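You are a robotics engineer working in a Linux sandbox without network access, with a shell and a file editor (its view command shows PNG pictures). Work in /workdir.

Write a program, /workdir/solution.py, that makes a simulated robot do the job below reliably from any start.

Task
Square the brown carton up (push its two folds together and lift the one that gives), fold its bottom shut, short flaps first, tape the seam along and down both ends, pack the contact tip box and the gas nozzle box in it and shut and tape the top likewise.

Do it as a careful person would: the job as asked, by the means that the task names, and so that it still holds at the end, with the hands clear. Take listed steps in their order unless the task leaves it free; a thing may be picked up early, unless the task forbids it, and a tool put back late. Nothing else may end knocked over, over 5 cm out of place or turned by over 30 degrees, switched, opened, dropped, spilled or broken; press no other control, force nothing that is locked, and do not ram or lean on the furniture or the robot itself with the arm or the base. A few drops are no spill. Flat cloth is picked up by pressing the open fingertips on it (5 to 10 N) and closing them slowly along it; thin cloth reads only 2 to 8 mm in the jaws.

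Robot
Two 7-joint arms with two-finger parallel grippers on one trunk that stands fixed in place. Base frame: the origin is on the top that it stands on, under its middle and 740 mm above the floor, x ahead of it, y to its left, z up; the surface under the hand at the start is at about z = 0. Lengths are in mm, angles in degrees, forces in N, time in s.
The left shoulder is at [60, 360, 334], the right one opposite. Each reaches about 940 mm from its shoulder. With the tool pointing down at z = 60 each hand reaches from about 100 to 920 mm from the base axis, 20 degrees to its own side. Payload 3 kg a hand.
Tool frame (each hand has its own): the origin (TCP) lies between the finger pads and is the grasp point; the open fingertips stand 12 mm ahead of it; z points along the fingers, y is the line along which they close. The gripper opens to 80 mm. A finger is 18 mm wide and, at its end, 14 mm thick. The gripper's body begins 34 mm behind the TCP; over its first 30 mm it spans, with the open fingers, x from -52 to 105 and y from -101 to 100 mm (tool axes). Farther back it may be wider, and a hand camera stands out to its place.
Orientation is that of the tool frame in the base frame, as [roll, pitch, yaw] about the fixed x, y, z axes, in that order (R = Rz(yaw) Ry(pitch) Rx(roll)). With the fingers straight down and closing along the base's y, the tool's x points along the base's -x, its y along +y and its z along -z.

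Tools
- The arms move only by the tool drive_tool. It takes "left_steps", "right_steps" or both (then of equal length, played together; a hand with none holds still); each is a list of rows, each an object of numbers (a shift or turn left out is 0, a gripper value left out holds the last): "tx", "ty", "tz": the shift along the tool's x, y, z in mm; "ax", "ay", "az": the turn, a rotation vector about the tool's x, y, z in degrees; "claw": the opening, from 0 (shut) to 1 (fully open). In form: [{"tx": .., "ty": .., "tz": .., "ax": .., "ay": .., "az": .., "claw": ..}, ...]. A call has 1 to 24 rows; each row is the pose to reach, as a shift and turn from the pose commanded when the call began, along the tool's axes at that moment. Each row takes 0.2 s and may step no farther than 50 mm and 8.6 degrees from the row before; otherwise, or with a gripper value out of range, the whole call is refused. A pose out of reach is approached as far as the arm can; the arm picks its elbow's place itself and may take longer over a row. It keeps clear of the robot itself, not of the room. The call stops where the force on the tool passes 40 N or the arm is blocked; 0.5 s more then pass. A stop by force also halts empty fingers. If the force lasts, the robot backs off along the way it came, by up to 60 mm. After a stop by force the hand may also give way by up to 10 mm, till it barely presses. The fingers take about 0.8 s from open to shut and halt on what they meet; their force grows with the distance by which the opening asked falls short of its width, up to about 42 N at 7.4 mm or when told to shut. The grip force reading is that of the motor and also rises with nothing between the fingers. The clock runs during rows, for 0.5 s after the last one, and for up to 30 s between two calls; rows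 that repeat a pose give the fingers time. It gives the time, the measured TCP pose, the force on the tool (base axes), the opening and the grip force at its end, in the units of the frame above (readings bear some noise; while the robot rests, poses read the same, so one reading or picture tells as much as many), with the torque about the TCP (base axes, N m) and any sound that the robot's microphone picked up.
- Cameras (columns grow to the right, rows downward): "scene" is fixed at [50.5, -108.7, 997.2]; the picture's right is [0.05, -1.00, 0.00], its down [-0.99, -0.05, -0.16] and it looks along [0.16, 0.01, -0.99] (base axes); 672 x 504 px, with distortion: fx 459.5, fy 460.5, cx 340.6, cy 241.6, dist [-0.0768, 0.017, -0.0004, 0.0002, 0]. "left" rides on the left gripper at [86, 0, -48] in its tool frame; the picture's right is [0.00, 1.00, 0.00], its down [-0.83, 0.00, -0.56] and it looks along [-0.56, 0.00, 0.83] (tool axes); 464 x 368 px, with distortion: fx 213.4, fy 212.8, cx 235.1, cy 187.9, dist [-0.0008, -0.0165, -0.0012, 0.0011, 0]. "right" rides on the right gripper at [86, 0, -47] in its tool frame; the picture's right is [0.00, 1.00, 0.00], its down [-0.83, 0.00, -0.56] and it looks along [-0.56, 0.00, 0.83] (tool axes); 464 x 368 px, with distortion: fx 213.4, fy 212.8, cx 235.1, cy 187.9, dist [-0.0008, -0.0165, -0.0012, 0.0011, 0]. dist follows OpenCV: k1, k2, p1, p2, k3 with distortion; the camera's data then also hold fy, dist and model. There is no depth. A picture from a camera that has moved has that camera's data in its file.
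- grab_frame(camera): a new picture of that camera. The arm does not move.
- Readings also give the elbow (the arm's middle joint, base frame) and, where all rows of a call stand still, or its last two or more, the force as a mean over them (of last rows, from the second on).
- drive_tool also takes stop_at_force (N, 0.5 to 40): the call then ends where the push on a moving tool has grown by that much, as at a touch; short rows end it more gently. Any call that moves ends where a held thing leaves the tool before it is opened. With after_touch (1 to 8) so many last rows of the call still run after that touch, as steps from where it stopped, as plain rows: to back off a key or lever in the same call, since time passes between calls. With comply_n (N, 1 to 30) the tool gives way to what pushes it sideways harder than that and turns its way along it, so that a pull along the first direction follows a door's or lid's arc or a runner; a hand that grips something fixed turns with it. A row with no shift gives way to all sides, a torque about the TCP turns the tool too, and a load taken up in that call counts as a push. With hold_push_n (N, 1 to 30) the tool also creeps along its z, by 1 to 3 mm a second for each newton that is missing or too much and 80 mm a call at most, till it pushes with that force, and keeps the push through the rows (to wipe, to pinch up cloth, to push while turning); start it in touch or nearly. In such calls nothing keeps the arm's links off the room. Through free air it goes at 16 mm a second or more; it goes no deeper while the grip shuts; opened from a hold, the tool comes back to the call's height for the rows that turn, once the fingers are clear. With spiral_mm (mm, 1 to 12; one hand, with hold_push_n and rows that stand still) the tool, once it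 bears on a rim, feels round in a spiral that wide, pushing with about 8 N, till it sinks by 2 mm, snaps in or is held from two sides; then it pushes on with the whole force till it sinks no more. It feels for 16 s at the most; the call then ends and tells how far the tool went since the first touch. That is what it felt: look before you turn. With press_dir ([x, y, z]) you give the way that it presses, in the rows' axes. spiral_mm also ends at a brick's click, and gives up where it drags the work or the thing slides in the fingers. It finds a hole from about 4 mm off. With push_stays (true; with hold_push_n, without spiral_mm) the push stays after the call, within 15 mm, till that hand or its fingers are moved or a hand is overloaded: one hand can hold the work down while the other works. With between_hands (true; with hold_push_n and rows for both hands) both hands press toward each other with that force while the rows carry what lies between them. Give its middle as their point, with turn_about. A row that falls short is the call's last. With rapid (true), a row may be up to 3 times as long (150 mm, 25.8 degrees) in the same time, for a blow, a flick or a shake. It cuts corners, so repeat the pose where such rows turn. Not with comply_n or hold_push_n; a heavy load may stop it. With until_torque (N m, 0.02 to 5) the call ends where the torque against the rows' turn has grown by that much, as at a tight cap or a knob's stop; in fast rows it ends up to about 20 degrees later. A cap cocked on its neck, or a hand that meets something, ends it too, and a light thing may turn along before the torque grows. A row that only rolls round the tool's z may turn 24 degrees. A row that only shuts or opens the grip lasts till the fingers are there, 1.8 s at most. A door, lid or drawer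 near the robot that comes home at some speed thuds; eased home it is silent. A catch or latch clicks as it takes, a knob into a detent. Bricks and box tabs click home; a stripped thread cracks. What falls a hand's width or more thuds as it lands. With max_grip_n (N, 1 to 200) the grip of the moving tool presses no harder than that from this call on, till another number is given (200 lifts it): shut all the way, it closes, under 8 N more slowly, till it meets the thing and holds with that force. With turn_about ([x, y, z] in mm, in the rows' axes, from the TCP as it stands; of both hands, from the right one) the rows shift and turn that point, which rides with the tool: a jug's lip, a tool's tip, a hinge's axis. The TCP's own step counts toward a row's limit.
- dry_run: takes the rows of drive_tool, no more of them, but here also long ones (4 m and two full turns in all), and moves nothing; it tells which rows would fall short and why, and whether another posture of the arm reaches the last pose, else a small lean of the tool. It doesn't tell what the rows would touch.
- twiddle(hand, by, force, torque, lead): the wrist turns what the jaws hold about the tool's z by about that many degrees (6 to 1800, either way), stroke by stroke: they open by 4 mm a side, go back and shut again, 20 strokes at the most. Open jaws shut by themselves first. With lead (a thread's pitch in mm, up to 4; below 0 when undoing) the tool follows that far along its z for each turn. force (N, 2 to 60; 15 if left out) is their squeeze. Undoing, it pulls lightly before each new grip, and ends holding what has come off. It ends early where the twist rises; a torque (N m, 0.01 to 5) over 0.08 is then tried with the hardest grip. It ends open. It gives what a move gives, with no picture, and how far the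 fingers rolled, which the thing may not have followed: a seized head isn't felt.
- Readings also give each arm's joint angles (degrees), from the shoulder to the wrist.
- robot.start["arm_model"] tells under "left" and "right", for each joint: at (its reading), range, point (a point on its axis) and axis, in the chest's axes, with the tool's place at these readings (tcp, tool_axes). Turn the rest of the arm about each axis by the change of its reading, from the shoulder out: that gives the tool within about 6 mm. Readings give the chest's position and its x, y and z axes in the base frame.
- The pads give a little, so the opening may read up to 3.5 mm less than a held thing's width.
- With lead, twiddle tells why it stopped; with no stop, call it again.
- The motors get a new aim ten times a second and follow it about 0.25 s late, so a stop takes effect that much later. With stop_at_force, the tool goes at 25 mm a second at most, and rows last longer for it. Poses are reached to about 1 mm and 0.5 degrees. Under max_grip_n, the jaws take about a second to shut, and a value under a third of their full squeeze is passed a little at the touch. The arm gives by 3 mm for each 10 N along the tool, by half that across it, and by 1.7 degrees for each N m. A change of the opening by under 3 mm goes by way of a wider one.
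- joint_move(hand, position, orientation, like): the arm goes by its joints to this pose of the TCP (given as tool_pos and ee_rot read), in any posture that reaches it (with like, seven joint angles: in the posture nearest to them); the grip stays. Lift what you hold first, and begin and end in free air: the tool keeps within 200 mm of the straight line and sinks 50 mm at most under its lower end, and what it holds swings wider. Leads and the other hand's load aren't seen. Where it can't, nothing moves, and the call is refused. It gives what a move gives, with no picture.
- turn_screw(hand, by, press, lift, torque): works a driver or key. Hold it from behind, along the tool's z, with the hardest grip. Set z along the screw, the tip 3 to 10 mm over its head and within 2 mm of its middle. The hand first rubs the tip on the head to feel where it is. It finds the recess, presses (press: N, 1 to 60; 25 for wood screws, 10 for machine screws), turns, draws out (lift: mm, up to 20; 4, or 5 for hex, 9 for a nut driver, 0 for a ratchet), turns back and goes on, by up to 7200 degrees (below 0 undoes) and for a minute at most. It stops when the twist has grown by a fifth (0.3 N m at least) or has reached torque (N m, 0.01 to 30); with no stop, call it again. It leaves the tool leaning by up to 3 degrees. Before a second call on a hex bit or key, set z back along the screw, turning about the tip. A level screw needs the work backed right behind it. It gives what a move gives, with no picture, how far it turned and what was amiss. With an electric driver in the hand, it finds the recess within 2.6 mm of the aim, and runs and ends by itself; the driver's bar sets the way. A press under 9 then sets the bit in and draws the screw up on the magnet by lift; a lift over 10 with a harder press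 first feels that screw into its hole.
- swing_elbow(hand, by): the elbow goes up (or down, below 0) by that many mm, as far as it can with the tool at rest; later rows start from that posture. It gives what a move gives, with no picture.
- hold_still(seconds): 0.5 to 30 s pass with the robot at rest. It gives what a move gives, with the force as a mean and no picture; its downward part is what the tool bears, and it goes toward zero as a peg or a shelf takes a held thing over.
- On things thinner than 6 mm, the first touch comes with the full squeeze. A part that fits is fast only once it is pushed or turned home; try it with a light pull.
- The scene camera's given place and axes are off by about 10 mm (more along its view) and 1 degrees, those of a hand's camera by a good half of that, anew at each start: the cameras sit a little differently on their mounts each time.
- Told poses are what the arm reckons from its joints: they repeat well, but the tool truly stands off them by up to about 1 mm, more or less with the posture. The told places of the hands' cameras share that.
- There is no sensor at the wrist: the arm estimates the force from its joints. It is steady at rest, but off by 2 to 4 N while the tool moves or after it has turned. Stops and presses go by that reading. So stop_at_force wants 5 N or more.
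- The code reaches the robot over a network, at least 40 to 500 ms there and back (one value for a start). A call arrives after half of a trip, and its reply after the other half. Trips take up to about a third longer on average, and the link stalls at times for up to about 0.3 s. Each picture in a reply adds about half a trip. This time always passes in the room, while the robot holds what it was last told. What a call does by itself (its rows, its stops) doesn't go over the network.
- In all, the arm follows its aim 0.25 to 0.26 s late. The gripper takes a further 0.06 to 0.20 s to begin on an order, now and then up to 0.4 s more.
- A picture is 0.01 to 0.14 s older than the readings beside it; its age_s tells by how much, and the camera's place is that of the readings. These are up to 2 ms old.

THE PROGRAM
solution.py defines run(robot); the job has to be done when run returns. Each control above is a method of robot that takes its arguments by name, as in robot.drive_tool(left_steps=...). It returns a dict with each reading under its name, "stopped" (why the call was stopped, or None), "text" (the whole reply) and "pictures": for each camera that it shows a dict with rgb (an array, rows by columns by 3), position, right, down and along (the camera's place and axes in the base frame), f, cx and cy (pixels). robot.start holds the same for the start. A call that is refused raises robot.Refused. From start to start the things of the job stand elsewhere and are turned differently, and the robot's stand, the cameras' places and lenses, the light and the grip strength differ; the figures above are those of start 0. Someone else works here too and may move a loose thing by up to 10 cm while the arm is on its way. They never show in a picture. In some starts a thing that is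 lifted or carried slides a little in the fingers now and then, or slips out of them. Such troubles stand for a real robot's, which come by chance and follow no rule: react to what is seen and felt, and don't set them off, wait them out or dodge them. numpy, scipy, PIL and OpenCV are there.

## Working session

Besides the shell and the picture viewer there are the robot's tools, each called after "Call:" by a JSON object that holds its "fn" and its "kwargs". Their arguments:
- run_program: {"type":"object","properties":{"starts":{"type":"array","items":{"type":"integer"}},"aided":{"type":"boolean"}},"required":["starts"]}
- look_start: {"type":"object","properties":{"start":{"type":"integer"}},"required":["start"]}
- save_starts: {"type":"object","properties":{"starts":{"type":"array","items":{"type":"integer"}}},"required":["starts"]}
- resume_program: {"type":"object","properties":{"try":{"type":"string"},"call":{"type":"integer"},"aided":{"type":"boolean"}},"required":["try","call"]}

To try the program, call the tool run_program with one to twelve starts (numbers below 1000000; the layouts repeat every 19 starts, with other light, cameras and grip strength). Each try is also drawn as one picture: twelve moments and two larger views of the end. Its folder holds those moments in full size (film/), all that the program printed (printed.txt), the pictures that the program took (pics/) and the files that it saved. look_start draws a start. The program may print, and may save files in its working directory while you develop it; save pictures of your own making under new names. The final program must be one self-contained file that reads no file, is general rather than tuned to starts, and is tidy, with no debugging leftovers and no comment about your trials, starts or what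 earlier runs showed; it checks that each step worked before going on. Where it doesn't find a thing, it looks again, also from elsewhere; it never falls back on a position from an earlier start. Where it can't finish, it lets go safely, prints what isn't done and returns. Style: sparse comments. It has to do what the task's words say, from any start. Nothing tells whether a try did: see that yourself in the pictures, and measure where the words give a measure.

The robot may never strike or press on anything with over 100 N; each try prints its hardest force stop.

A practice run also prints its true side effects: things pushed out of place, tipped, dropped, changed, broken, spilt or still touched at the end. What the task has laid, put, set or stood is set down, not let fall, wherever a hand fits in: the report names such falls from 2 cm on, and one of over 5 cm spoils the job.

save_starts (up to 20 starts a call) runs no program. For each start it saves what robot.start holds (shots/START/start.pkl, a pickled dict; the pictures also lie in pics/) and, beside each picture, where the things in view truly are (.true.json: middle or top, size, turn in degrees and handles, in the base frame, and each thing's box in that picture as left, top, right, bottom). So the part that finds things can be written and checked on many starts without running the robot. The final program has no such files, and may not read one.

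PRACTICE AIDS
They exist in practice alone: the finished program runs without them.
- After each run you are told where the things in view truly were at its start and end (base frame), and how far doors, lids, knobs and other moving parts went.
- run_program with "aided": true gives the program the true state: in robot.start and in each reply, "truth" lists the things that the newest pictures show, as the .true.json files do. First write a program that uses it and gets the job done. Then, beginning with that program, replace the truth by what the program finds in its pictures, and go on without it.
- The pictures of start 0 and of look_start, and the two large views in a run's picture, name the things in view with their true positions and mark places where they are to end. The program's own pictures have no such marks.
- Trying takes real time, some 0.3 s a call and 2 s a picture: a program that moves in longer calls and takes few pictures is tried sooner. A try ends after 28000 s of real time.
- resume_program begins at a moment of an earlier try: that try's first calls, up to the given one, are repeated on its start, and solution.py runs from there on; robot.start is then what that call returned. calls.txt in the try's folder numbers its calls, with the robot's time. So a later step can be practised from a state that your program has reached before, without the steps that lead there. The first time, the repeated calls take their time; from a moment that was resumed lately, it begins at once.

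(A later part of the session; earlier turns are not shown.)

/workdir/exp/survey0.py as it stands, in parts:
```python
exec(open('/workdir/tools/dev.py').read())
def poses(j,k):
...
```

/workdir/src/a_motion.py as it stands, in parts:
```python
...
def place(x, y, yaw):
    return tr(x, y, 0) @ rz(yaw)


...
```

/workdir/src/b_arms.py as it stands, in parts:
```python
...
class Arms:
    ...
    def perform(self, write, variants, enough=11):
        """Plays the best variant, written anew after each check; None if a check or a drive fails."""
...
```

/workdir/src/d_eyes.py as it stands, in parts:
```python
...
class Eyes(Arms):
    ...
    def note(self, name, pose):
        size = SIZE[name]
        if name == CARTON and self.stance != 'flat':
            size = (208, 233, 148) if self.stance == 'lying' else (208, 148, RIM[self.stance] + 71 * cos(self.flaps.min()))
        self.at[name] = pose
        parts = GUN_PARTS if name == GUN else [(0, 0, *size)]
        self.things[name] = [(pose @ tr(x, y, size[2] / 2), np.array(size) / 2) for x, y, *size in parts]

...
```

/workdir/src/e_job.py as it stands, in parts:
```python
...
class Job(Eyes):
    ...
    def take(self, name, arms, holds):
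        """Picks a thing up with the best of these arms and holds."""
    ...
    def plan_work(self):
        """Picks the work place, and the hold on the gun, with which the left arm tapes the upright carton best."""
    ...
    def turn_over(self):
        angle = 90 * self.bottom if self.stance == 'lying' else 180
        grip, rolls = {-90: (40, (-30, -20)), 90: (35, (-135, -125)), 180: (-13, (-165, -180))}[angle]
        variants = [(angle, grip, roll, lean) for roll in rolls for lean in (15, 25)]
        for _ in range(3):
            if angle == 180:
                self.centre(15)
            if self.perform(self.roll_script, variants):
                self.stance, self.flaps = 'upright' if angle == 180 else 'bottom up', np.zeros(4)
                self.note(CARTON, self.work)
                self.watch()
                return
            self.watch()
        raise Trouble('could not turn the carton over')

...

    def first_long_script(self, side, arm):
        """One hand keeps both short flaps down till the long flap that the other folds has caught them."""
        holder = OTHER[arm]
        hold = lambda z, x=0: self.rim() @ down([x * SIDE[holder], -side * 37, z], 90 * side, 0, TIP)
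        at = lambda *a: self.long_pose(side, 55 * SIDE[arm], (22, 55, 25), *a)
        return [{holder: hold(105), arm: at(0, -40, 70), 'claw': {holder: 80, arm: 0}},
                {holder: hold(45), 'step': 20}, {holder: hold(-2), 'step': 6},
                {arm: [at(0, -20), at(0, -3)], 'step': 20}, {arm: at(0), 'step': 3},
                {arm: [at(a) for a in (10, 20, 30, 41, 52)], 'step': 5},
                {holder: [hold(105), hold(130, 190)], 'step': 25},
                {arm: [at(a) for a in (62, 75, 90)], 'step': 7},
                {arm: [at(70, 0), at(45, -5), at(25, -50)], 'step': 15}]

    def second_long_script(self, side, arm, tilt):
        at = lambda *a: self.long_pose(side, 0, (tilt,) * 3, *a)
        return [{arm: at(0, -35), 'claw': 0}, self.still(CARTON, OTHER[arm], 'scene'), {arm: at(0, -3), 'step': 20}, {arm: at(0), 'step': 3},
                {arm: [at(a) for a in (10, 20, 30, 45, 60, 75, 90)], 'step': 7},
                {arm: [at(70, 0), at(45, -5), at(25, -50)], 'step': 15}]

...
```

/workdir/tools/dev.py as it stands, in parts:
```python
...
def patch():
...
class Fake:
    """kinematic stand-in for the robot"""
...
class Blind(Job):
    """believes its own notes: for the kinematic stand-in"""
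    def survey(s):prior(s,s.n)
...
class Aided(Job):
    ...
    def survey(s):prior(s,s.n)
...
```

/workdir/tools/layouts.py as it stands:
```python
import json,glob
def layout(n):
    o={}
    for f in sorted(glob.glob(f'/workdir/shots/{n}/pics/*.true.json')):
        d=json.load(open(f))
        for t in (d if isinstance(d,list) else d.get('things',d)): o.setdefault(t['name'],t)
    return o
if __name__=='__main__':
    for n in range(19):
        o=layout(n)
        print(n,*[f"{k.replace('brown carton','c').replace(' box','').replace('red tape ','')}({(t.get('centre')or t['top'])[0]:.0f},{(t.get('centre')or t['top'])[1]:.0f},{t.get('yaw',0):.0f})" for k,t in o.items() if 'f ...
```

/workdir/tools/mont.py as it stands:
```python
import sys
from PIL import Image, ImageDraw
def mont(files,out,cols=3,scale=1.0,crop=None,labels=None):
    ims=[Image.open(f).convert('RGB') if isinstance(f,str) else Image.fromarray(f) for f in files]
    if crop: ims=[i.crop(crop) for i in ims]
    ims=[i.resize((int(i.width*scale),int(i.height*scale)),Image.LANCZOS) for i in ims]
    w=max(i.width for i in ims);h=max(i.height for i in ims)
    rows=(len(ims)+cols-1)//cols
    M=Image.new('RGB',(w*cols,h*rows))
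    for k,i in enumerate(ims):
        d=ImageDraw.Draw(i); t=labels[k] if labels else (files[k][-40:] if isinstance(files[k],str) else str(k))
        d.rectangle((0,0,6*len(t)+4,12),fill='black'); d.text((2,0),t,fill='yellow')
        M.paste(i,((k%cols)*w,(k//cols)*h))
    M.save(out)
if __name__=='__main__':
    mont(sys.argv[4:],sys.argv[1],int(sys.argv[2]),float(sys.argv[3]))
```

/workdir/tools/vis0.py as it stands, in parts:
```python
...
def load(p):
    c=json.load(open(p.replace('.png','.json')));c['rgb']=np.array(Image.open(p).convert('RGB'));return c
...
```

Call:
{"fn": "run_program", "kwargs": {"starts": [19,20,21,22,23,25,26,27,29,30,34,35], "aided": true}}

```text
start 19: the program ran to its end; ended at 23 s after 24 calls; force stops 0; side effects: none; picture: runs/044_start19/film.png
truly, at the start (base frame, mm): contact tip box middle [228.0, 131.0, 14.0], turned -118.0 degrees; brown carton inside top [127.0, -211.0, 74.0], turned -65.0 degrees; gas nozzle box middle [312.0, 36.0, 18.0], turned 96.0 degrees; leaflet middle [545.0, -143.0, 128.0], turned -84.0 degrees; brown carton right top flap middle [305.0, -315.0, 4.0], turned to -0.0 degrees (shut 90.0, open 0.0); red tape gun middle [150.0, -508.0, 29.0], turned -9.0 degrees; brown carton back top flap middle [296.0, -286.0, 11.0], turned to 0.0 degrees (shut 90.0, open 0.0); brown carton back wall middle [222.0, -321.0, 11.0], turned to 178.0 degrees (shut 90.0, open 0.0)
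truly, at the end (base frame, mm): contact tip box middle [228.0, 131.0, 14.0], turned -118.0 degrees; brown carton inside top [127.0, -211.0, 74.0], turned -65.0 degrees; gas nozzle box middle [312.0, 36.0, 18.0], turned 96.0 degrees; leaflet middle [545.0, -143.0, 128.0], turned -84.0 degrees; brown carton back top flap middle [296.0, -286.0, 11.0], turned to 0.0 degrees (shut 90.0, open 0.0); brown carton front top flap middle [236.0, -160.0, 2.0], turned to 0.0 degrees (shut 90.0, open 0.0); brown carton left top flap middle [220.0, -134.0, 8.0], turned to 0.0 degrees (shut 90.0, open 0.0); brown carton back wall middle [222.0, -321.0, 11.0], turned to 178.0 degrees (shut 90.0, open 0.0)
truly, parts that move: brown carton right top flap turns from 90 (shut) to 0 (open) degrees: -0 at the start, -0 to -0 on the way, -0 at the end; brown carton back top flap turns from 90 (shut) to 0 (open) degrees: 0 at the start, 0 to 0 on the way, 0 at the end; brown carton back wall turns from 90 (shut) to 0 (open) degrees: 178 at the start, 178 to 178 on the way, 178 at the end; brown carton front top flap turns from 90 (shut) to 0 (open) degrees: 0 at the start, 0 to 0 on the way, 0 at the end; brown carton left top flap turns from 90 (shut) to 0 (open) degrees: 0 at the start, 0 to 0 on the way, 0 at the end

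start 20: the program ran to its end; ended at 23 s after 24 calls; force stops 0; side effects: none; picture: runs/044_start20/film.png
truly, at the start (base frame, mm): brown carton middle [248.0, 112.0, 2.0], turned 87.0 degrees; contact tip box middle [249.0, -139.0, 14.0], turned 136.0 degrees; brown carton inside top [287.0, 110.0, 74.0], turned 87.0 degrees; gas nozzle box middle [96.0, -111.0, 18.0], turned 31.0 degrees; brown carton right bottom flap middle [334.0, 277.0, 4.0], turned to -0.0 degrees (shut 90.0, open 0.0); brown carton back bottom flap middle [336.0, 247.0, 11.0], turned to 0.0 degrees (shut 90.0, open 0.0); brown carton back wall middle [255.0, 251.0, 11.0], turned to 178.0 degrees (shut 90.0, open 0.0); brown carton front bottom flap middle [329.0, 107.0, 2.0], turned to 0.0 degrees (shut 90.0, open 0.0); brown carton left bottom flap middle [323.0, 78.0, 8.0], turned to 0.0 degrees (shut 90.0, open 0.0); brown carton back top flap middle [174.0, 255.0, 11.0], turned to 0.0 degrees (shut 90.0, open 0.0)
truly, at the end (base frame, mm): brown carton middle [248.0, 112.0, 2.0], turned 87.0 degrees; contact tip box middle [249.0, -139.0, 14.0], turned 136.0 degrees; brown carton inside top [287.0, 110.0, 74.0], turned 87.0 degrees; gas nozzle box middle [96.0, -111.0, 18.0], turned 31.0 degrees; brown carton back bottom flap middle [336.0, 247.0, 11.0], turned to 0.0 degrees (shut 90.0, open 0.0); brown carton right bottom flap middle [334.0, 277.0, 4.0], turned to -0.0 degrees (shut 90.0, open 0.0); brown carton front bottom flap middle [329.0, 107.0, 2.0], turned to 0.0 degrees (shut 90.0, open 0.0); brown carton left bottom flap middle [323.0, 78.0, 8.0], turned to 0.0 degrees (shut 90.0, open 0.0); brown carton back wall middle [255.0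, 251.0, 11.0], turned to 178.0 degrees (shut 90.0, open 0.0); brown carton left wall middle [246.0, 81.0, 8.0], turned to 2.0 degrees (shut 90.0, open 0.0)
truly, parts that move: brown carton right bottom flap turns from 90 (shut) to 0 (open) degrees: -0 at the start, -0 to -0 on the way, -0 at the end; brown carton back bottom flap turns from 90 (shut) to 0 (open) degrees: 0 at the start, 0 to 0 on the way, 0 at the end; brown carton back wall turns from 90 (shut) to 0 (open) degrees: 178 at the start, 178 to 178 on the way, 178 at the end; brown carton front bottom flap turns from 90 (shut) to 0 (open) degrees: 0 at the start, 0 to 0 on the way, 0 at the end; brown carton left bottom flap turns from 90 (shut) to 0 (open) degrees: 0 at the start, 0 to 0 on the way, 0 at the end; brown carton back top flap turns from 90 (shut) to 0 (open) degrees: 0 at the start, 0 to 0 on the way, 0 at the end; brown carton left wall turns from 90 (shut) to 0 (open) degrees: 2 at the start, 2 to 2 on the way, 2 at the end

start 21: the program ran to its end; ended at 32 s after 24 calls; force stops 0; side effects: none; picture: runs/044_start21/film.png
truly, at the start (base frame, mm): contact tip box middle [312.0, 47.0, 14.0], turned 60.0 degrees; brown carton inside top [130.0, -124.0, 74.0], turned -92.0 degrees; gas nozzle box middle [349.0, -90.0, 18.0], turned -96.0 degrees; leaflet middle [572.0, -322.0, 128.0], turned -98.0 degrees; brown carton left top flap middle [248.0, -98.0, 8.0], turned to 0.0 degrees (shut 90.0, open 0.0); brown carton front top flap middle [251.0, -128.0, 2.0], turned to 0.0 degrees (shut 90.0, open 0.0); red tape gun middle [134.0, -580.0, 29.0], turned -11.0 degrees
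truly, at the end (base frame, mm): brown carton middle [169.0, -126.0, 2.0], turned -92.0 degrees; contact tip box middle [312.0, 47.0, 14.0], turned 60.0 degrees; brown carton inside top [130.0, -124.0, 74.0], turned -92.0 degrees; gas nozzle box middle [349.0, -90.0, 18.0], turned -96.0 degrees; leaflet middle [572.0, -322.0, 128.0], turned -98.0 degrees; brown carton back top flap middle [246.0, -268.0, 11.0], turned to 0.0 degrees (shut 90.0, open 0.0); brown carton front top flap middle [251.0, -128.0, 2.0], turned to 0.0 degrees (shut 90.0, open 0.0); brown carton left top flap middle [248.0, -98.0, 8.0], turned to 0.0 degrees (shut 90.0, open 0.0)
truly, parts that move: brown carton left top flap turns from 90 (shut) to 0 (open) degrees: 0 at the start, 0 to 0 on the way, 0 at the end; brown carton front top flap turns from 90 (shut) to 0 (open) degrees: 0 at the start, 0 to 0 on the way, 0 at the end; brown carton back top flap turns from 90 (shut) to 0 (open) degrees: 0 at the start, 0 to 0 on the way, 0 at the end

start 22: the program ran to its end; ended at 24 s after 24 calls; force stops 0; side effects: none; picture: runs/044_start22/film.png
truly, at the start (base frame, mm): brown carton middle [200.0, 170.0, 2.0], turned 64.0 degrees; contact tip box middle [307.0, -217.0, 14.0], turned 133.0 degrees; brown carton inside top [236.0, 153.0, 74.0], turned 64.0 degrees; gas nozzle box middle [134.0, -209.0, 18.0], turned -84.0 degrees; brown carton right bottom flap middle [344.0, 290.0, 4.0], turned to -0.0 degrees (shut 90.0, open 0.0); brown carton back bottom flap middle [334.0, 261.0, 11.0], turned to 0.0 degrees (shut 90.0, open 0.0); brown carton back wall middle [261.0, 296.0, 11.0], turned to 178.0 degrees (shut 90.0, open 0.0); red tape gun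 middle [245.0, 492.0, 29.0], turned 174.0 degrees; brown carton back top flap middle [188.0, 332.0, 11.0], turned to 0.0 degrees (shut 90.0, open 0.0); brown carton front bottom flap middle [273.0, 135.0, 2.0], turned to 0.0 degrees (shut 90.0, open 0.0)
truly, at the end (base frame, mm): brown carton middle [200.0, 170.0, 2.0], turned 64.0 degrees; contact tip box middle [307.0, -217.0, 14.0], turned 133.0 degrees; brown carton inside top [236.0, 153.0, 74.0], turned 64.0 degrees; gas nozzle box middle [134.0, -209.0, 18.0], turned -84.0 degrees; brown carton back bottom flap middle [334.0, 261.0, 11.0], turned to 0.0 degrees (shut 90.0, open 0.0); brown carton right bottom flap middle [344.0, 290.0, 4.0], turned to -0.0 degrees (shut 90.0, open 0.0); brown carton front bottom flap middle [273.0, 135.0, 2.0], turned to 0.0 degrees (shut 90.0, open 0.0); brown carton back wall middle [261.0, 296.0, 11.0], turned to 178.0 degrees (shut 90.0, open 0.0); brown carton left bottom flap middle [257.0, 110.0, 8.0], turned to 0.0 degrees (shut 90.0, open 0.0); brown carton left wall middle [187.0, 143.0, 8.0], turned to 2.0 degrees (shut 90.0, open 0.0)
truly, parts that move: brown carton right bottom flap turns from 90 (shut) to 0 (open) degrees: -0 at the start, -0 to -0 on the way, -0 at the end; brown carton back bottom flap turns from 90 (shut) to 0 (open) degrees: 0 at the start, 0 to 0 on the way, 0 at the end; brown carton back wall turns from 90 (shut) to 0 (open) degrees: 178 at the start, 178 to 178 on the way, 178 at the end; brown carton back top flap turns from 90 (shut) to 0 (open) degrees: 0 at the start, 0 to 0 on the way, 0 at the end; brown carton front bottom flap turns from 90 (shut) to 0 (open) degrees: 0 at the start, 0 to 0 on the way, 0 at the end; brown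 carton left bottom flap turns from 90 (shut) to 0 (open) degrees: 0 at the start, 0 to 0 on the way, 0 at the end; brown carton left wall turns from 90 (shut) to 0 (open) degrees: 2 at the start, 2 to 2 on the way, 2 at the end

start 23: the program ran to its end; ended at 29 s after 24 calls; force stops 0; side effects: none; picture: runs/044_start23/film.png
truly, at the start (base frame, mm): brown carton middle [121.0, 173.0, 2.0], turned 62.0 degrees; contact tip box middle [37.0, -188.0, 14.0], turned -147.0 degrees; brown carton inside top [156.0, 154.0, 74.0], turned 62.0 degrees; gas nozzle box middle [270.0, -17.0, 18.0], turned -16.0 degrees; brown carton right bottom flap middle [269.0, 286.0, 4.0], turned to -0.0 degrees (shut 90.0, open 0.0)
truly, at the end (base frame, mm): brown carton middle [121.0, 173.0, 2.0], turned 62.0 degrees; contact tip box middle [37.0, -188.0, 14.0], turned -147.0 degrees; brown carton inside top [156.0, 154.0, 74.0], turned 62.0 degrees; gas nozzle box middle [270.0, -17.0, 18.0], turned -16.0 degrees; brown carton back bottom flap middle [258.0, 258.0, 11.0], turned to 0.0 degrees (shut 90.0, open 0.0); brown carton right bottom flap middle [269.0, 286.0, 4.0], turned to -0.0 degrees (shut 90.0, open 0.0)
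truly, parts that move: brown carton right bottom flap turns from 90 (shut) to 0 (open) degrees: -0 at the start, -0 to -0 on the way, -0 at the end; brown carton back bottom flap turns from 90 (shut) to 0 (open) degrees: 0 at the start, 0 to 0 on the way, 0 at the end

start 25: the program ran to its end; ended at 35 s after 24 calls; force stops 0; side effects: none; picture: runs/044_start25/film.png
truly, at the start (base frame, mm): contact tip box middle [120.0, 59.0, 14.0], turned 112.0 degrees; brown carton inside top [172.0, -194.0, 74.0], turned -116.0 degrees; gas nozzle box middle [283.0, -13.0, 18.0], turned -110.0 degrees; leaflet middle [556.0, -264.0, 128.0], turned -79.0 degrees; red tape gun middle [144.0, -545.0, 29.0], turned 13.0 degrees; brown carton back top flap middle [219.0, -373.0, 11.0], turned to 0.0 degrees (shut 90.0, open 0.0); brown carton front top flap middle [280.0, -248.0, 2.0], turned to 0.0 degrees (shut 90.0, open 0.0); brown carton back wall middle [146.0, -338.0, 11.0], turned to 178.0 degrees (shut 90.0, open 0.0); brown carton left top flap middle [290.0, -219.0, 8.0], turned to 0.0 degrees (shut 90.0, open 0.0)
truly, at the end (base frame, mm): brown carton middle [207.0, -212.0, 2.0], turned -116.0 degrees; contact tip box middle [120.0, 59.0, 14.0], turned 112.0 degrees; brown carton inside top [172.0, -194.0, 74.0], turned -116.0 degrees; gas nozzle box middle [283.0, -13.0, 18.0], turned -110.0 degrees; leaflet middle [556.0, -264.0, 128.0], turned -79.0 degrees; brown carton left top flap middle [290.0, -219.0, 8.0], turned to 0.0 degrees (shut 90.0, open 0.0); brown carton front top flap middle [280.0, -248.0, 2.0], turned to 0.0 degrees (shut 90.0, open 0.0); brown carton left wall middle [220.0, -185.0, 8.0], turned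 to 2.0 degrees (shut 90.0, open 0.0)
truly, parts that move: brown carton back top flap turns from 90 (shut) to 0 (open) degrees: 0 at the start, 0 to 0 on the way, 0 at the end; brown carton front top flap turns from 90 (shut) to 0 (open) degrees: 0 at the start, 0 to 0 on the way, 0 at the end; brown carton back wall turns from 90 (shut) to 0 (open) degrees: 178 at the start, 178 to 178 on the way, 178 at the end; brown carton left top flap turns from 90 (shut) to 0 (open) degrees: 0 at the start, 0 to 0 on the way, 0 at the end; brown carton left wall turns from 90 (shut) to 0 (open) degrees: 2 at the start, 2 to 2 on the way, 2 at the end

start 26: the program ran to its end; ended at 26 s after 24 calls; force stops 0; side effects: none; picture: runs/044_start26/film.png
truly, at the start (base frame, mm): contact tip box middle [154.0, -220.0, 14.0], turned 167.0 degrees; brown carton inside top [196.0, 168.0, 74.0], turned 21.0 degrees; gas nozzle box middle [101.0, -29.0, 18.0], turned -88.0 degrees; red tape gun middle [246.0, 475.0, 29.0], turned 180.0 degrees; brown carton back top flap middle [283.0, 331.0, 11.0], turned to 0.0 degrees (shut 90.0, open 0.0); brown carton back wall middle [312.0, 255.0, 11.0], turned to 178.0 degrees (shut 90.0, open 0.0); brown carton right bottom flap middle [368.0, 194.0, 4.0], turned to -0.0 degrees (shut 90.0, open 0.0); brown carton back bottom flap middle [342.0, 180.0, 11.0], turned to 0.0 degrees (shut 90.0, open 0.0); brown carton left top flap middle [126.0, 266.0, 8.0], turned to 0.0 degrees (shut 90.0, open 0.0)
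truly, at the end (base frame, mm): contact tip box middle [154.0, -220.0, 14.0], turned 167.0 degrees; brown carton inside top [196.0, 168.0, 74.0], turned 21.0 degrees; gas nozzle box middle [101.0, -29.0, 18.0], turned -88.0 degrees; brown carton back bottom flap middle [342.0, 180.0, 11.0], turned to 0.0 degrees (shut 90.0, open 0.0); brown carton right bottom flap middle [368.0, 194.0, 4.0], turned to -0.0 degrees (shut 90.0, open 0.0); brown carton back wall middle [312.0, 255.0, 11.0], turned to 178.0 degrees (shut 90.0, open 0.0); brown carton back top flap middle [283.0, 331.0, 11.0], turned to 0.0 degrees (shut 90.0, open 0.0); brown carton front bottom flap middle [211.0, 129.0, 2.0], turned to 0.0 degrees (shut 90.0, open 0.0)
truly, parts that move: brown carton back top flap turns from 90 (shut) to 0 (open) degrees: 0 at the start, 0 to 0 on the way, 0 at the end; brown carton back wall turns from 90 (shut) to 0 (open) degrees: 178 at the start, 178 to 178 on the way, 178 at the end; brown carton right bottom flap turns from 90 (shut) to 0 (open) degrees: -0 at the start, -0 to -0 on the way, -0 at the end; brown carton back bottom flap turns from 90 (shut) to 0 (open) degrees: 0 at the start, 0 to 0 on the way, 0 at the end; brown carton left top flap turns from 90 (shut) to 0 (open) degrees: 0 at the start, 0 to 0 on the way, 0 at the end; brown carton right wall turns from 90 (shut) to 0 (open) degrees: 2 at the start, 2 to 2 on the way, 2 at the end; brown carton front bottom flap turns from 90 (shut) to 0 (open) degrees: 0 at the start, 0 to 0 on the way, 0 at the end

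start 27: the program ran to its end; ended at 23 s after 24 calls; force stops 0; side effects: none; picture: runs/044_start27/film.png
truly, at the start (base frame, mm): contact tip box middle [357.0, 13.0, 14.0], turned 70.0 degrees; brown carton inside top [59.0, -186.0, 74.0], turned -84.0 degrees; gas nozzle box middle [130.0, 36.0, 18.0], turned 38.0 degrees; leaflet middle [555.0, -158.0, 128.0], turned -104.0 degrees; red tape gun middle [139.0, -520.0, 29.0], turned 3.0 degrees; brown carton back top flap middle [195.0, -312.0, 11.0], turned to 0.0 degrees (shut 90.0, open 0.0)
truly, at the end (base frame, mm): contact tip box middle [357.0, 13.0, 14.0], turned 70.0 degrees; brown carton inside top [59.0, -186.0, 74.0], turned -84.0 degrees; gas nozzle box middle [130.0, 36.0, 18.0], turned 38.0 degrees; leaflet middle [555.0, -158.0, 128.0], turned -104.0 degrees
truly, parts that move: brown carton back top flap turns from 90 (shut) to 0 (open) degrees: 0 at the start, 0 to 0 on the way, 0 at the end

start 29: the program ran to its end; ended at 30 s after 24 calls; force stops 0; side effects: none; picture: runs/044_start29/film.png
truly, at the start (base frame, mm): brown carton middle [265.0, 150.0, 2.0], turned 90.0 degrees; contact tip box middle [321.0, -71.0, 14.0], turned 16.0 degrees; brown carton inside top [305.0, 150.0, 74.0], turned 90.0 degrees; gas nozzle box middle [297.0, -202.0, 18.0], turned -71.0 degrees; brown carton back bottom flap middle [346.0, 290.0, 11.0], turned to 0.0 degrees (shut 90.0, open 0.0); brown carton right bottom flap middle [342.0, 320.0, 4.0], turned to -0.0 degrees (shut 90.0, open 0.0); brown carton back wall middle [265.0, 290.0, 11.0], turned to 178.0 degrees (shut 90.0, open 0.0); brown carton front bottom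 flap middle [346.0, 150.0, 2.0], turned to 0.0 degrees (shut 90.0, open 0.0); brown carton left bottom flap middle [342.0, 120.0, 8.0], turned to 0.0 degrees (shut 90.0, open 0.0); red tape gun middle [245.0, 475.0, 29.0], turned 180.0 degrees; brown carton left wall middle [265.0, 120.0, 8.0], turned to 2.0 degrees (shut 90.0, open 0.0); brown carton back top flap middle [184.0, 290.0, 11.0], turned to 0.0 degrees (shut 90.0, open 0.0); brown carton front top flap middle [184.0, 150.0, 2.0], turned to 0.0 degrees (shut 90.0, open 0.0); brown carton left top flap middle [188.0, 120.0, 8.0], turned to 0.0 degrees (shut 90.0, open 0.0)
truly, at the end (base frame, mm): brown carton middle [265.0, 150.0, 2.0], turned 90.0 degrees; contact tip box middle [321.0, -71.0, 14.0], turned 16.0 degrees; brown carton inside top [305.0, 150.0, 74.0], turned 90.0 degrees; gas nozzle box middle [297.0, -202.0, 18.0], turned -71.0 degrees; brown carton back bottom flap middle [346.0, 290.0, 11.0], turned to 0.0 degrees (shut 90.0, open 0.0); brown carton left bottom flap middle [342.0, 120.0, 8.0], turned to 0.0 degrees (shut 90.0, open 0.0); brown carton front bottom flap middle [346.0, 150.0, 2.0], turned to 0.0 degrees (shut 90.0, open 0.0); brown carton right bottom flap middle [342.0, 320.0, 4.0], turned to -0.0 degrees (shut 90.0, open 0.0); brown carton back wall middle [265.0, 290.0, 11.0], turned to 178.0 degrees (shut 90.0, open 0.0); brown carton left wall middle [265.0, 120.0, 8.0], turned to 2.0 degrees (shut 90.0, open 0.0)
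truly, parts that move: brown carton back bottom flap turns from 90 (shut) to 0 (open) degrees: 0 at the start, 0 to 0 on the way, 0 at the end; brown carton right bottom flap turns from 90 (shut) to 0 (open) degrees: -0 at the start, -0 to -0 on the way, -0 at the end; brown carton back wall turns from 90 (shut) to 0 (open) degrees: 178 at the start, 178 to 178 on the way, 178 at the end; brown carton front bottom flap turns from 90 (shut) to 0 (open) degrees: 0 at the start, 0 to 0 on the way, 0 at the end; brown carton left bottom flap turns from 90 (shut) to 0 (open) degrees: 0 at the start, 0 to 0 on the way, 0 at the end; brown carton left wall turns from 90 (shut) to 0 (open) degrees: 2 at the start, 2 to 2 on the way, 2 at the end; brown carton back top flap turns from 90 (shut) to 0 (open) degrees: 0 at the start, 0 to 0 on the way, 0 at the end; brown carton front top flap turns from 90 (shut) to 0 (open) degrees: 0 at the start, 0 to 0 on the way, 0 at the end

start 30: the program ran to its end; ended at 27 s after 24 calls; force stops 0; side effects: none; picture: runs/044_start30/film.png
truly, at the start (base frame, mm): contact tip box middle [373.0, -3.0, 14.0], turned 147.0 degrees; brown carton inside top [351.0, 164.0, 74.0], turned 74.0 degrees; gas nozzle box middle [274.0, -155.0, 18.0], turned -123.0 degrees; brown carton back bottom flap middle [429.0, 287.0, 11.0], turned to 0.0 degrees (shut 90.0, open 0.0); brown carton back wall middle [350.0, 309.0, 11.0], turned to 178.0 degrees (shut 90.0, open 0.0); brown carton back top flap middle [272.0, 331.0, 11.0], turned to 0.0 degrees (shut 90.0, open 0.0); brown carton front bottom flap middle [391.0, 153.0, 2.0], turned to 0.0 degrees (shut 90.0, open 0.0); red tape gun middle [258.0, 488.0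, 29.0], turned -178.0 degrees; brown carton left bottom flap middle [379.0, 125.0, 8.0], turned to 0.0 degrees (shut 90.0, open 0.0); brown carton left wall middle [304.0, 146.0, 8.0], turned to 2.0 degrees (shut 90.0, open 0.0); brown carton front top flap middle [234.0, 197.0, 2.0], turned to 0.0 degrees (shut 90.0, open 0.0); brown carton left top flap middle [230.0, 167.0, 8.0], turned to 0.0 degrees (shut 90.0, open 0.0)
truly, at the end (base frame, mm): brown carton middle [313.0, 175.0, 2.0], turned 74.0 degrees; contact tip box middle [373.0, -3.0, 14.0], turned 147.0 degrees; brown carton inside top [351.0, 164.0, 74.0], turned 74.0 degrees; gas nozzle box middle [274.0, -155.0, 18.0], turned -123.0 degrees; brown carton left bottom flap middle [379.0, 125.0, 8.0], turned to 0.0 degrees (shut 90.0, open 0.0); brown carton back bottom flap middle [429.0, 287.0, 11.0], turned to 0.0 degrees (shut 90.0, open 0.0); brown carton front bottom flap middle [391.0, 153.0, 2.0], turned to 0.0 degrees (shut 90.0, open 0.0); brown carton left wall middle [304.0, 146.0, 8.0], turned to 2.0 degrees (shut 90.0, open 0.0); brown carton back wall middle [350.0, 309.0, 11.0], turned to 178.0 degrees (shut 90.0, open 0.0); brown carton left top flap middle [230.0, 167.0, 8.0], turned to 0.0 degrees (shut 90.0, open 0.0); brown carton back top flap middle [272.0, 331.0, 11.0], turned to 0.0 degrees (shut 90.0, open 0.0); brown carton front top flap middle [234.0, 197.0, 2.0], turned to 0.0 degrees (shut 90.0, open 0.0)
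truly, parts that move: brown carton back bottom flap turns from 90 (shut) to 0 (open) degrees: 0 at the start, 0 to 0 on the way, 0 at the end; brown carton back wall turns from 90 (shut) to 0 (open) degrees: 178 at the start, 178 to 178 on the way, 178 at the end; brown carton back top flap turns from 90 (shut) to 0 (open) degrees: 0 at the start, 0 to 0 on the way, 0 at the end; brown carton front bottom flap turns from 90 (shut) to 0 (open) degrees: 0 at the start, 0 to 0 on the way, 0 at the end; brown carton left bottom flap turns from 90 (shut) to 0 (open) degrees: 0 at the start, 0 to 0 on the way, 0 at the end; brown carton left wall turns from 90 (shut) to 0 (open) degrees: 2 at the start, 2 to 2 on the way, 2 at the end; brown carton front top flap turns from 90 (shut) to 0 (open) degrees: 0 at the start, 0 to 0 on the way, 0 at the end; brown carton left top flap turns from 90 (shut) to 0 (open) degrees: 0 at the start, 0 to 0 on the way, 0 at the end

start 34: the program ran to its end; ended at 24 s after 24 calls; force stops 0; side effects: none; picture: runs/044_start34/film.png
truly, at the start (base frame, mm): contact tip box middle [378.0, -6.0, 14.0], turned -32.0 degrees; brown carton inside top [274.0, 190.0, 74.0], turned 117.0 degrees; gas nozzle box middle [153.0, -47.0, 18.0], turned 148.0 degrees; brown carton left bottom flap middle [321.0, 180.0, 8.0], turned to 0.0 degrees (shut 90.0, open 0.0); brown carton front bottom flap middle [311.0, 208.0, 2.0], turned to 0.0 degrees (shut 90.0, open 0.0); brown carton left wall middle [252.0, 145.0, 8.0], turned to 2.0 degrees (shut 90.0, open 0.0); brown carton left top flap middle [183.0, 110.0, 8.0], turned to 0.0 degrees (shut 90.0, open 0.0); red tape gun middle [235.0, 488.0, 29.0], turned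 178.0 degrees; brown carton front top flap middle [166.0, 135.0, 2.0], turned to 0.0 degrees (shut 90.0, open 0.0); brown carton back bottom flap middle [248.0, 333.0, 11.0], turned to 0.0 degrees (shut 90.0, open 0.0)
truly, at the end (base frame, mm): brown carton middle [238.0, 172.0, 2.0], turned 117.0 degrees; contact tip box middle [378.0, -6.0, 14.0], turned -32.0 degrees; brown carton inside top [274.0, 190.0, 74.0], turned 117.0 degrees; gas nozzle box middle [153.0, -47.0, 18.0], turned 148.0 degrees; brown carton left bottom flap middle [321.0, 180.0, 8.0], turned to 0.0 degrees (shut 90.0, open 0.0); brown carton front bottom flap middle [311.0, 208.0, 2.0], turned to 0.0 degrees (shut 90.0, open 0.0); brown carton left wall middle [252.0, 145.0, 8.0], turned to 2.0 degrees (shut 90.0, open 0.0); brown carton back bottom flap middle [248.0, 333.0, 11.0], turned to 0.0 degrees (shut 90.0, open 0.0)
truly, parts that move: brown carton left bottom flap turns from 90 (shut) to 0 (open) degrees: 0 at the start, 0 to 0 on the way, 0 at the end; brown carton front bottom flap turns from 90 (shut) to 0 (open) degrees: 0 at the start, 0 to 0 on the way, 0 at the end; brown carton left wall turns from 90 (shut) to 0 (open) degrees: 2 at the start, 2 to 2 on the way, 2 at the end; brown carton left top flap turns from 90 (shut) to 0 (open) degrees: 0 at the start, 0 to 0 on the way, 0 at the end; brown carton front top flap turns from 90 (shut) to 0 (open) degrees: 0 at the start, 0 to 0 on the way, 0 at the end; brown carton back bottom flap turns from 90 (shut) to 0 (open) degrees: 0 at the start, 0 to 0 on the way, 0 at the end

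start 35: the program ran to its end; ended at 28 s after 24 calls; force stops 0; side effects: none; picture: runs/044_start35/film.png
truly, at the start (base frame, mm): contact tip box middle [147.0, 63.0, 14.0], turned -116.0 degrees; brown carton inside top [124.0, -170.0, 74.0], turned -85.0 degrees; gas nozzle box middle [271.0, 117.0, 18.0], turned -178.0 degrees; leaflet middle [555.0, -249.0, 128.0], turned -86.0 degrees; brown carton back top flap middle [256.0, -298.0, 11.0], turned to 0.0 degrees (shut 90.0, open 0.0); brown carton back wall middle [175.0, -305.0, 11.0], turned to 178.0 degrees (shut 90.0, open 0.0); red tape gun middle [125.0, -587.0, 29.0], turned -10.0 degrees; brown carton back bottom flap middle [94.0, -313.0, 11.0], turned to 0.0 degrees (shut 90.0, open 0.0); brown carton left top flap middle [238.0, -129.0, 8.0], turned to 0.0 degrees (shut 90.0, open 0.0); brown carton front top flap middle [244.0, -159.0, 2.0], turned to 0.0 degrees (shut 90.0, open 0.0); brown carton left wall middle [160.0, -136.0, 8.0], turned to 2.0 degrees (shut 90.0, open 0.0)
truly, at the end (base frame, mm): contact tip box middle [147.0, 63.0, 14.0], turned -116.0 degrees; brown carton inside top [124.0, -170.0, 74.0], turned -85.0 degrees; gas nozzle box middle [271.0, 117.0, 18.0], turned -178.0 degrees; leaflet middle [555.0, -249.0, 128.0], turned -86.0 degrees; brown carton back top flap middle [256.0, -298.0, 11.0], turned to 0.0 degrees (shut 90.0, open 0.0); brown carton front top flap middle [244.0, -159.0, 2.0], turned to 0.0 degrees (shut 90.0, open 0.0); brown carton left top flap middle [238.0, -129.0, 8.0], turned to 0.0 degrees (shut 90.0, open 0.0)
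truly, parts that move: brown carton back top flap turns from 90 (shut) to 0 (open) degrees: 0 at the start, 0 to 0 on the way, 0 at the end; brown carton back wall turns from 90 (shut) to 0 (open) degrees: 178 at the start, 178 to 178 on the way, 178 at the end; brown carton back bottom flap turns from 90 (shut) to 0 (open) degrees: 0 at the start, 0 to 0 on the way, 0 at the end; brown carton left top flap turns from 90 (shut) to 0 (open) degrees: 0 at the start, 0 to 0 on the way, 0 at the end; brown carton front top flap turns from 90 (shut) to 0 (open) degrees: 0 at the start, 0 to 0 on the way, 0 at the end; brown carton left wall turns from 90 (shut) to 0 (open) degrees: 2 at the start, 2 to 2 on the way, 2 at the end
```

```bash
cd /workdir
cat /tmp/all.txt | sed 's/first_long/fl/g;s/second_long/sl/g;s/short/s/g'; python3 - <<'E'
import sys,glob,pickle,numpy as np,cv2
sys.path.insert(0,'tools')
from mont import mont
ims=[];lab=[]
for n in (19,21,27,20,23,26):
    for k in (2,3,4):
        d=pickle.load(open(f'runs/044_start{n}/look00{k}.pkl','rb'))
        for c in('left','right'):ims.append(np.asarray(d['pics'][c]['rgb'],'u1'));lab.append(f'{n} {k} {c}')
mont(ims,'v/a.png',6,.7,labels=lab)
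E
```

```text
8 | | pickr:4 putr:13 | pickr:15 putr:14 pickr:9 putr:14 | dragl:14 squarelr:6 | rolllr:9 | sr:8 sr:16 fllr:15 slr:14 | pickl:15 tapelr:4 putl:15 | rolllr:2 | pickr:14 packr:15 pickr:13 packr:14 | sr:14 sr:16 fllr:12 slr:13 | pickl:16 tapelr:3 putl:16 | pickr:8 putr:10 | sim 840 cpu 76 250.0
0 | | pickr:4 putr:14 | pickl:14 putl:14 pickr:15 putr:14 | dragl:12 squarelr:6 | rolllr:9 | sr:11 sr:16 fllr:15 slr:15 | pickl:15 tapelr:8 putl:13 pickl:15 tapelr:8 putl:13 pickl:15 tapelr:8 putl:13 TROUBLE could not tape the seam sim 616 cpu 68 265.0
6 | | pickr:8 putr:13 | pickl:15 putl:15 ["right row 3/8 c1 leeway 33 [(87, 'contact tip box', 17), (115, 'table', 0)]"] pickr:1 putr:13 | dragl:11 squarelr:6 | rolllr:9 | sr:11 sr:16 fllr:15 slr:15 | pickl:15 tapelr:8 putl:14 pickl:16 tapelr:8 putl:15 pickl:16 tapelr:8 putl:15 TROUBLE could not tape the seam sim 577 cpu 56 265.0
```

View /workdir/v/a.png

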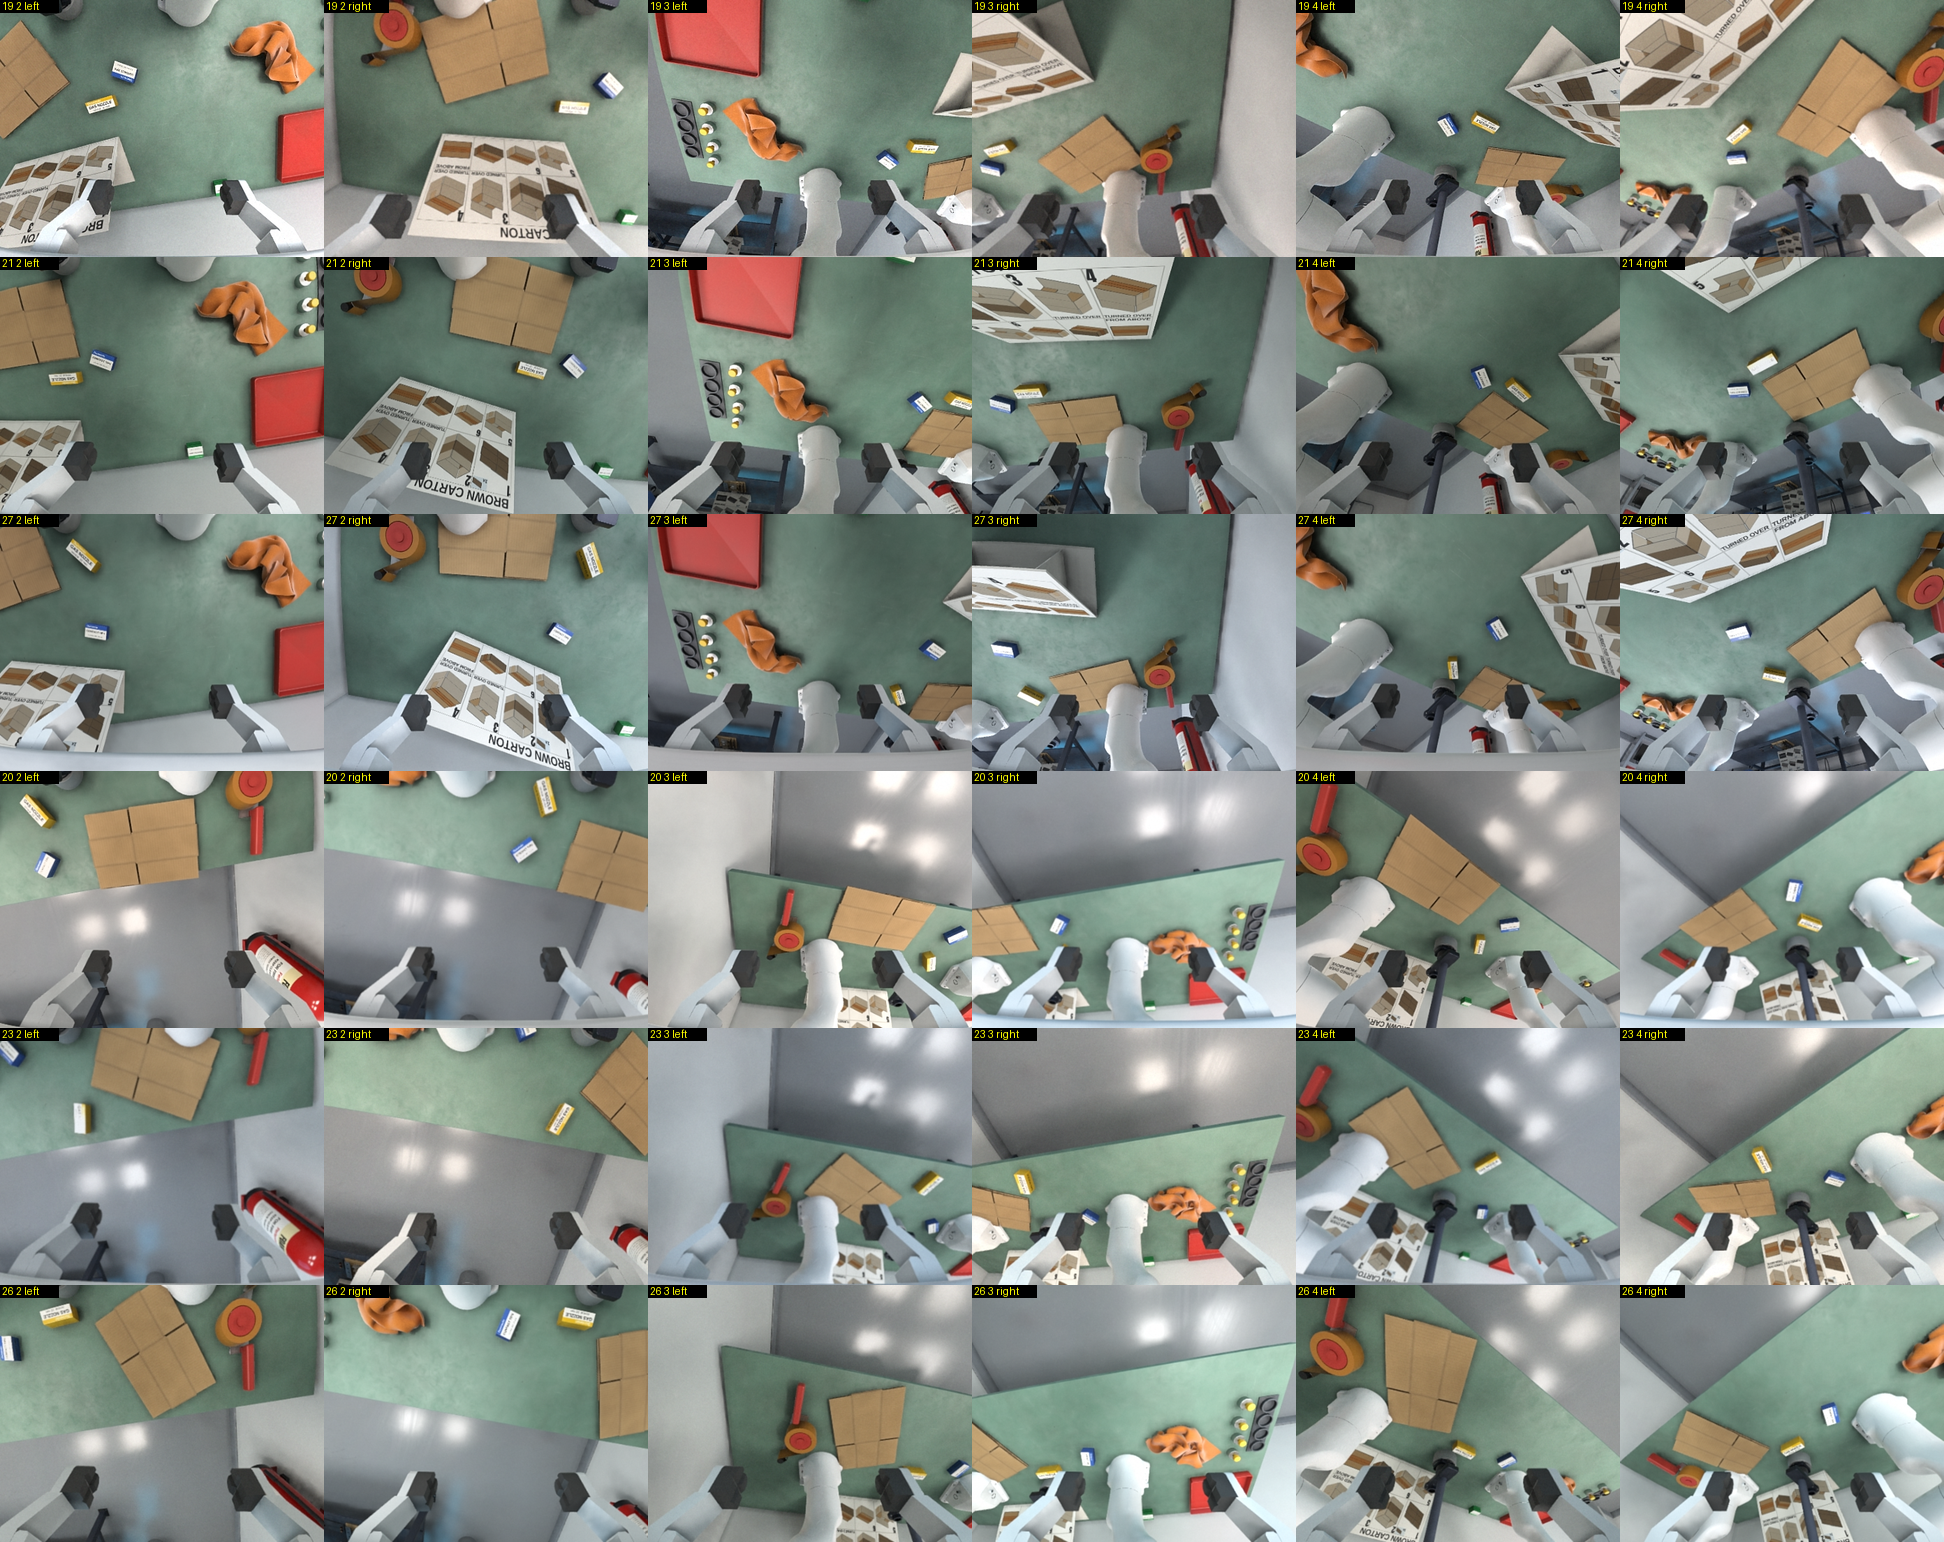

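```bash
cd /workdir; cat > exp/t1.py <<'E'
exec(open('/workdir/tools/dev.py').read())
f=Fake(0);j=Blind(f);j.n=0;j.survey();j.plan_work();j.stance='bottom up';j.flaps[:]=45;j.note(CARTON,j.work);j.note(GUN,place(520,240,90));j.note(BOXES[0],place(100,-150,0));j.note(BOXES[1],place(100,150,0))
patch();j.take(GUN,['left'],j.tape_holds)
print(j.perform(j.tape_script, [(x, tilt) for tilt in (30, 25, 35) for x in (-20, 5, -50)]))
E
python3 exp/t1.py | sed 's/  */ /g' | cut -c1-130 | tail -22;  cat /tmp/all.txt | tail -n +4| sed 's/first_long/fl/g;s/second_long/sl/g;s/short/s/g'
```

```text
 > pick_script ['red tape gun', 'left'] 9 l[ -4 22 26 132 -38 36 -50] m41 c16 0.6s
7 l p[533 401 400] lag[0. 0. 0.] 0.0d F[0 0 0] w55 q[ -5 -15 0 125 0 70 -5] 
11 l p[537 188 61] lag[-0. 0. 0.] 0.0d F[0 0 0] w55 q[ -3 26 23 131 -42 33 -47] 
13 l p[538 195 30] lag[-0. 0. 0.] 0.0d F[0 0 0] w55 q[ -2 30 20 130 -46 31 -44] 
15 l p[538 195 30] lag[0. 0. 0.] 0.0d F[0 0 0] w0 q[ -2 30 20 130 -46 31 -44] 
16 l p[538 195 50] lag[-0. 0. 0.] 0.0d F[0 0 0] w0 q[ -3 27 22 131 -44 32 -46] 
17 l p[538 195 92] lag[-0. 0. 0.] 0.0d F[0 0 0] w0 q[ -6 21 25 133 -38 36 -51] 
 > tape_script [-20, 35] 8 l[ -6 -4 10 139 5 123 -182] m27 c52 r[ 64 -17 2 155 56 17 -74] m10 c13 14.4s
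25 r p[265 58 231] lag[0. 0. 0.] 0.0d F[0 0 0] w80 q[ 70 -10 -2 153 73 12 -90] 
27 r p[265 58 198] lag[-0. -0. -0.] 0.0d F[0 0 0] w80 q[ 72 -4 -3 151 88 11 -105] 
28 r p[265 58 184] lag[-0. -0. -0.] 0.0d F[0 0 0] w56 q[ 72 -2 -3 149 94 12 -111] 
30 r p[265 58 172] lag[-0. -0. -0.] 0.0d F[0 0 0] w40 q[ 72 0 -3 148 99 12 -116] 
31 l p[266 286 304] lag[-0. -0. -0.] 0.0d F[0 0 0] w0 q[ -4 -2 12 139 11 121 -178] 
33 l p[266 270 304] lag[-0. 0. 0.] 0.0d F[0 0 0] w0 q[ -3 -2 13 138 13 121 -176] 
34 l p[266 270 304] lag[-0. 0. -0.] 0.0d F[0 0 0] w0 q[ -3 -2 13 138 13 121 -176] 
37 l p[266 270 345] lag[-0. 0. -0.] 0.0d F[0 0 0] w0 q[ -3 -6 13 136 14 127 -176] 
42 l p[266 213 364] lag[-0. 0. -0.] 0.0d F[0 0 0] w0 q[ 0 -5 18 132 20 129 -155] 
44 l p[266 197 362] lag[-0. -0. 0.] 0.0d F[0 0 0] w0 q[ 1 -4 19 131 23 128 -153] 
45 l p[266 179 362] lag[-0. 0. 0.] 0.0d F[0 0 0] w0 q[ 2 -3 20 130 25 128 -151] 
50 FAIL r p[191 83 154] lag[0. 0. 0.] 0.0d F[0 0 0] w40 q[ 24 28 68 139 -85 82 -35] 
None
```

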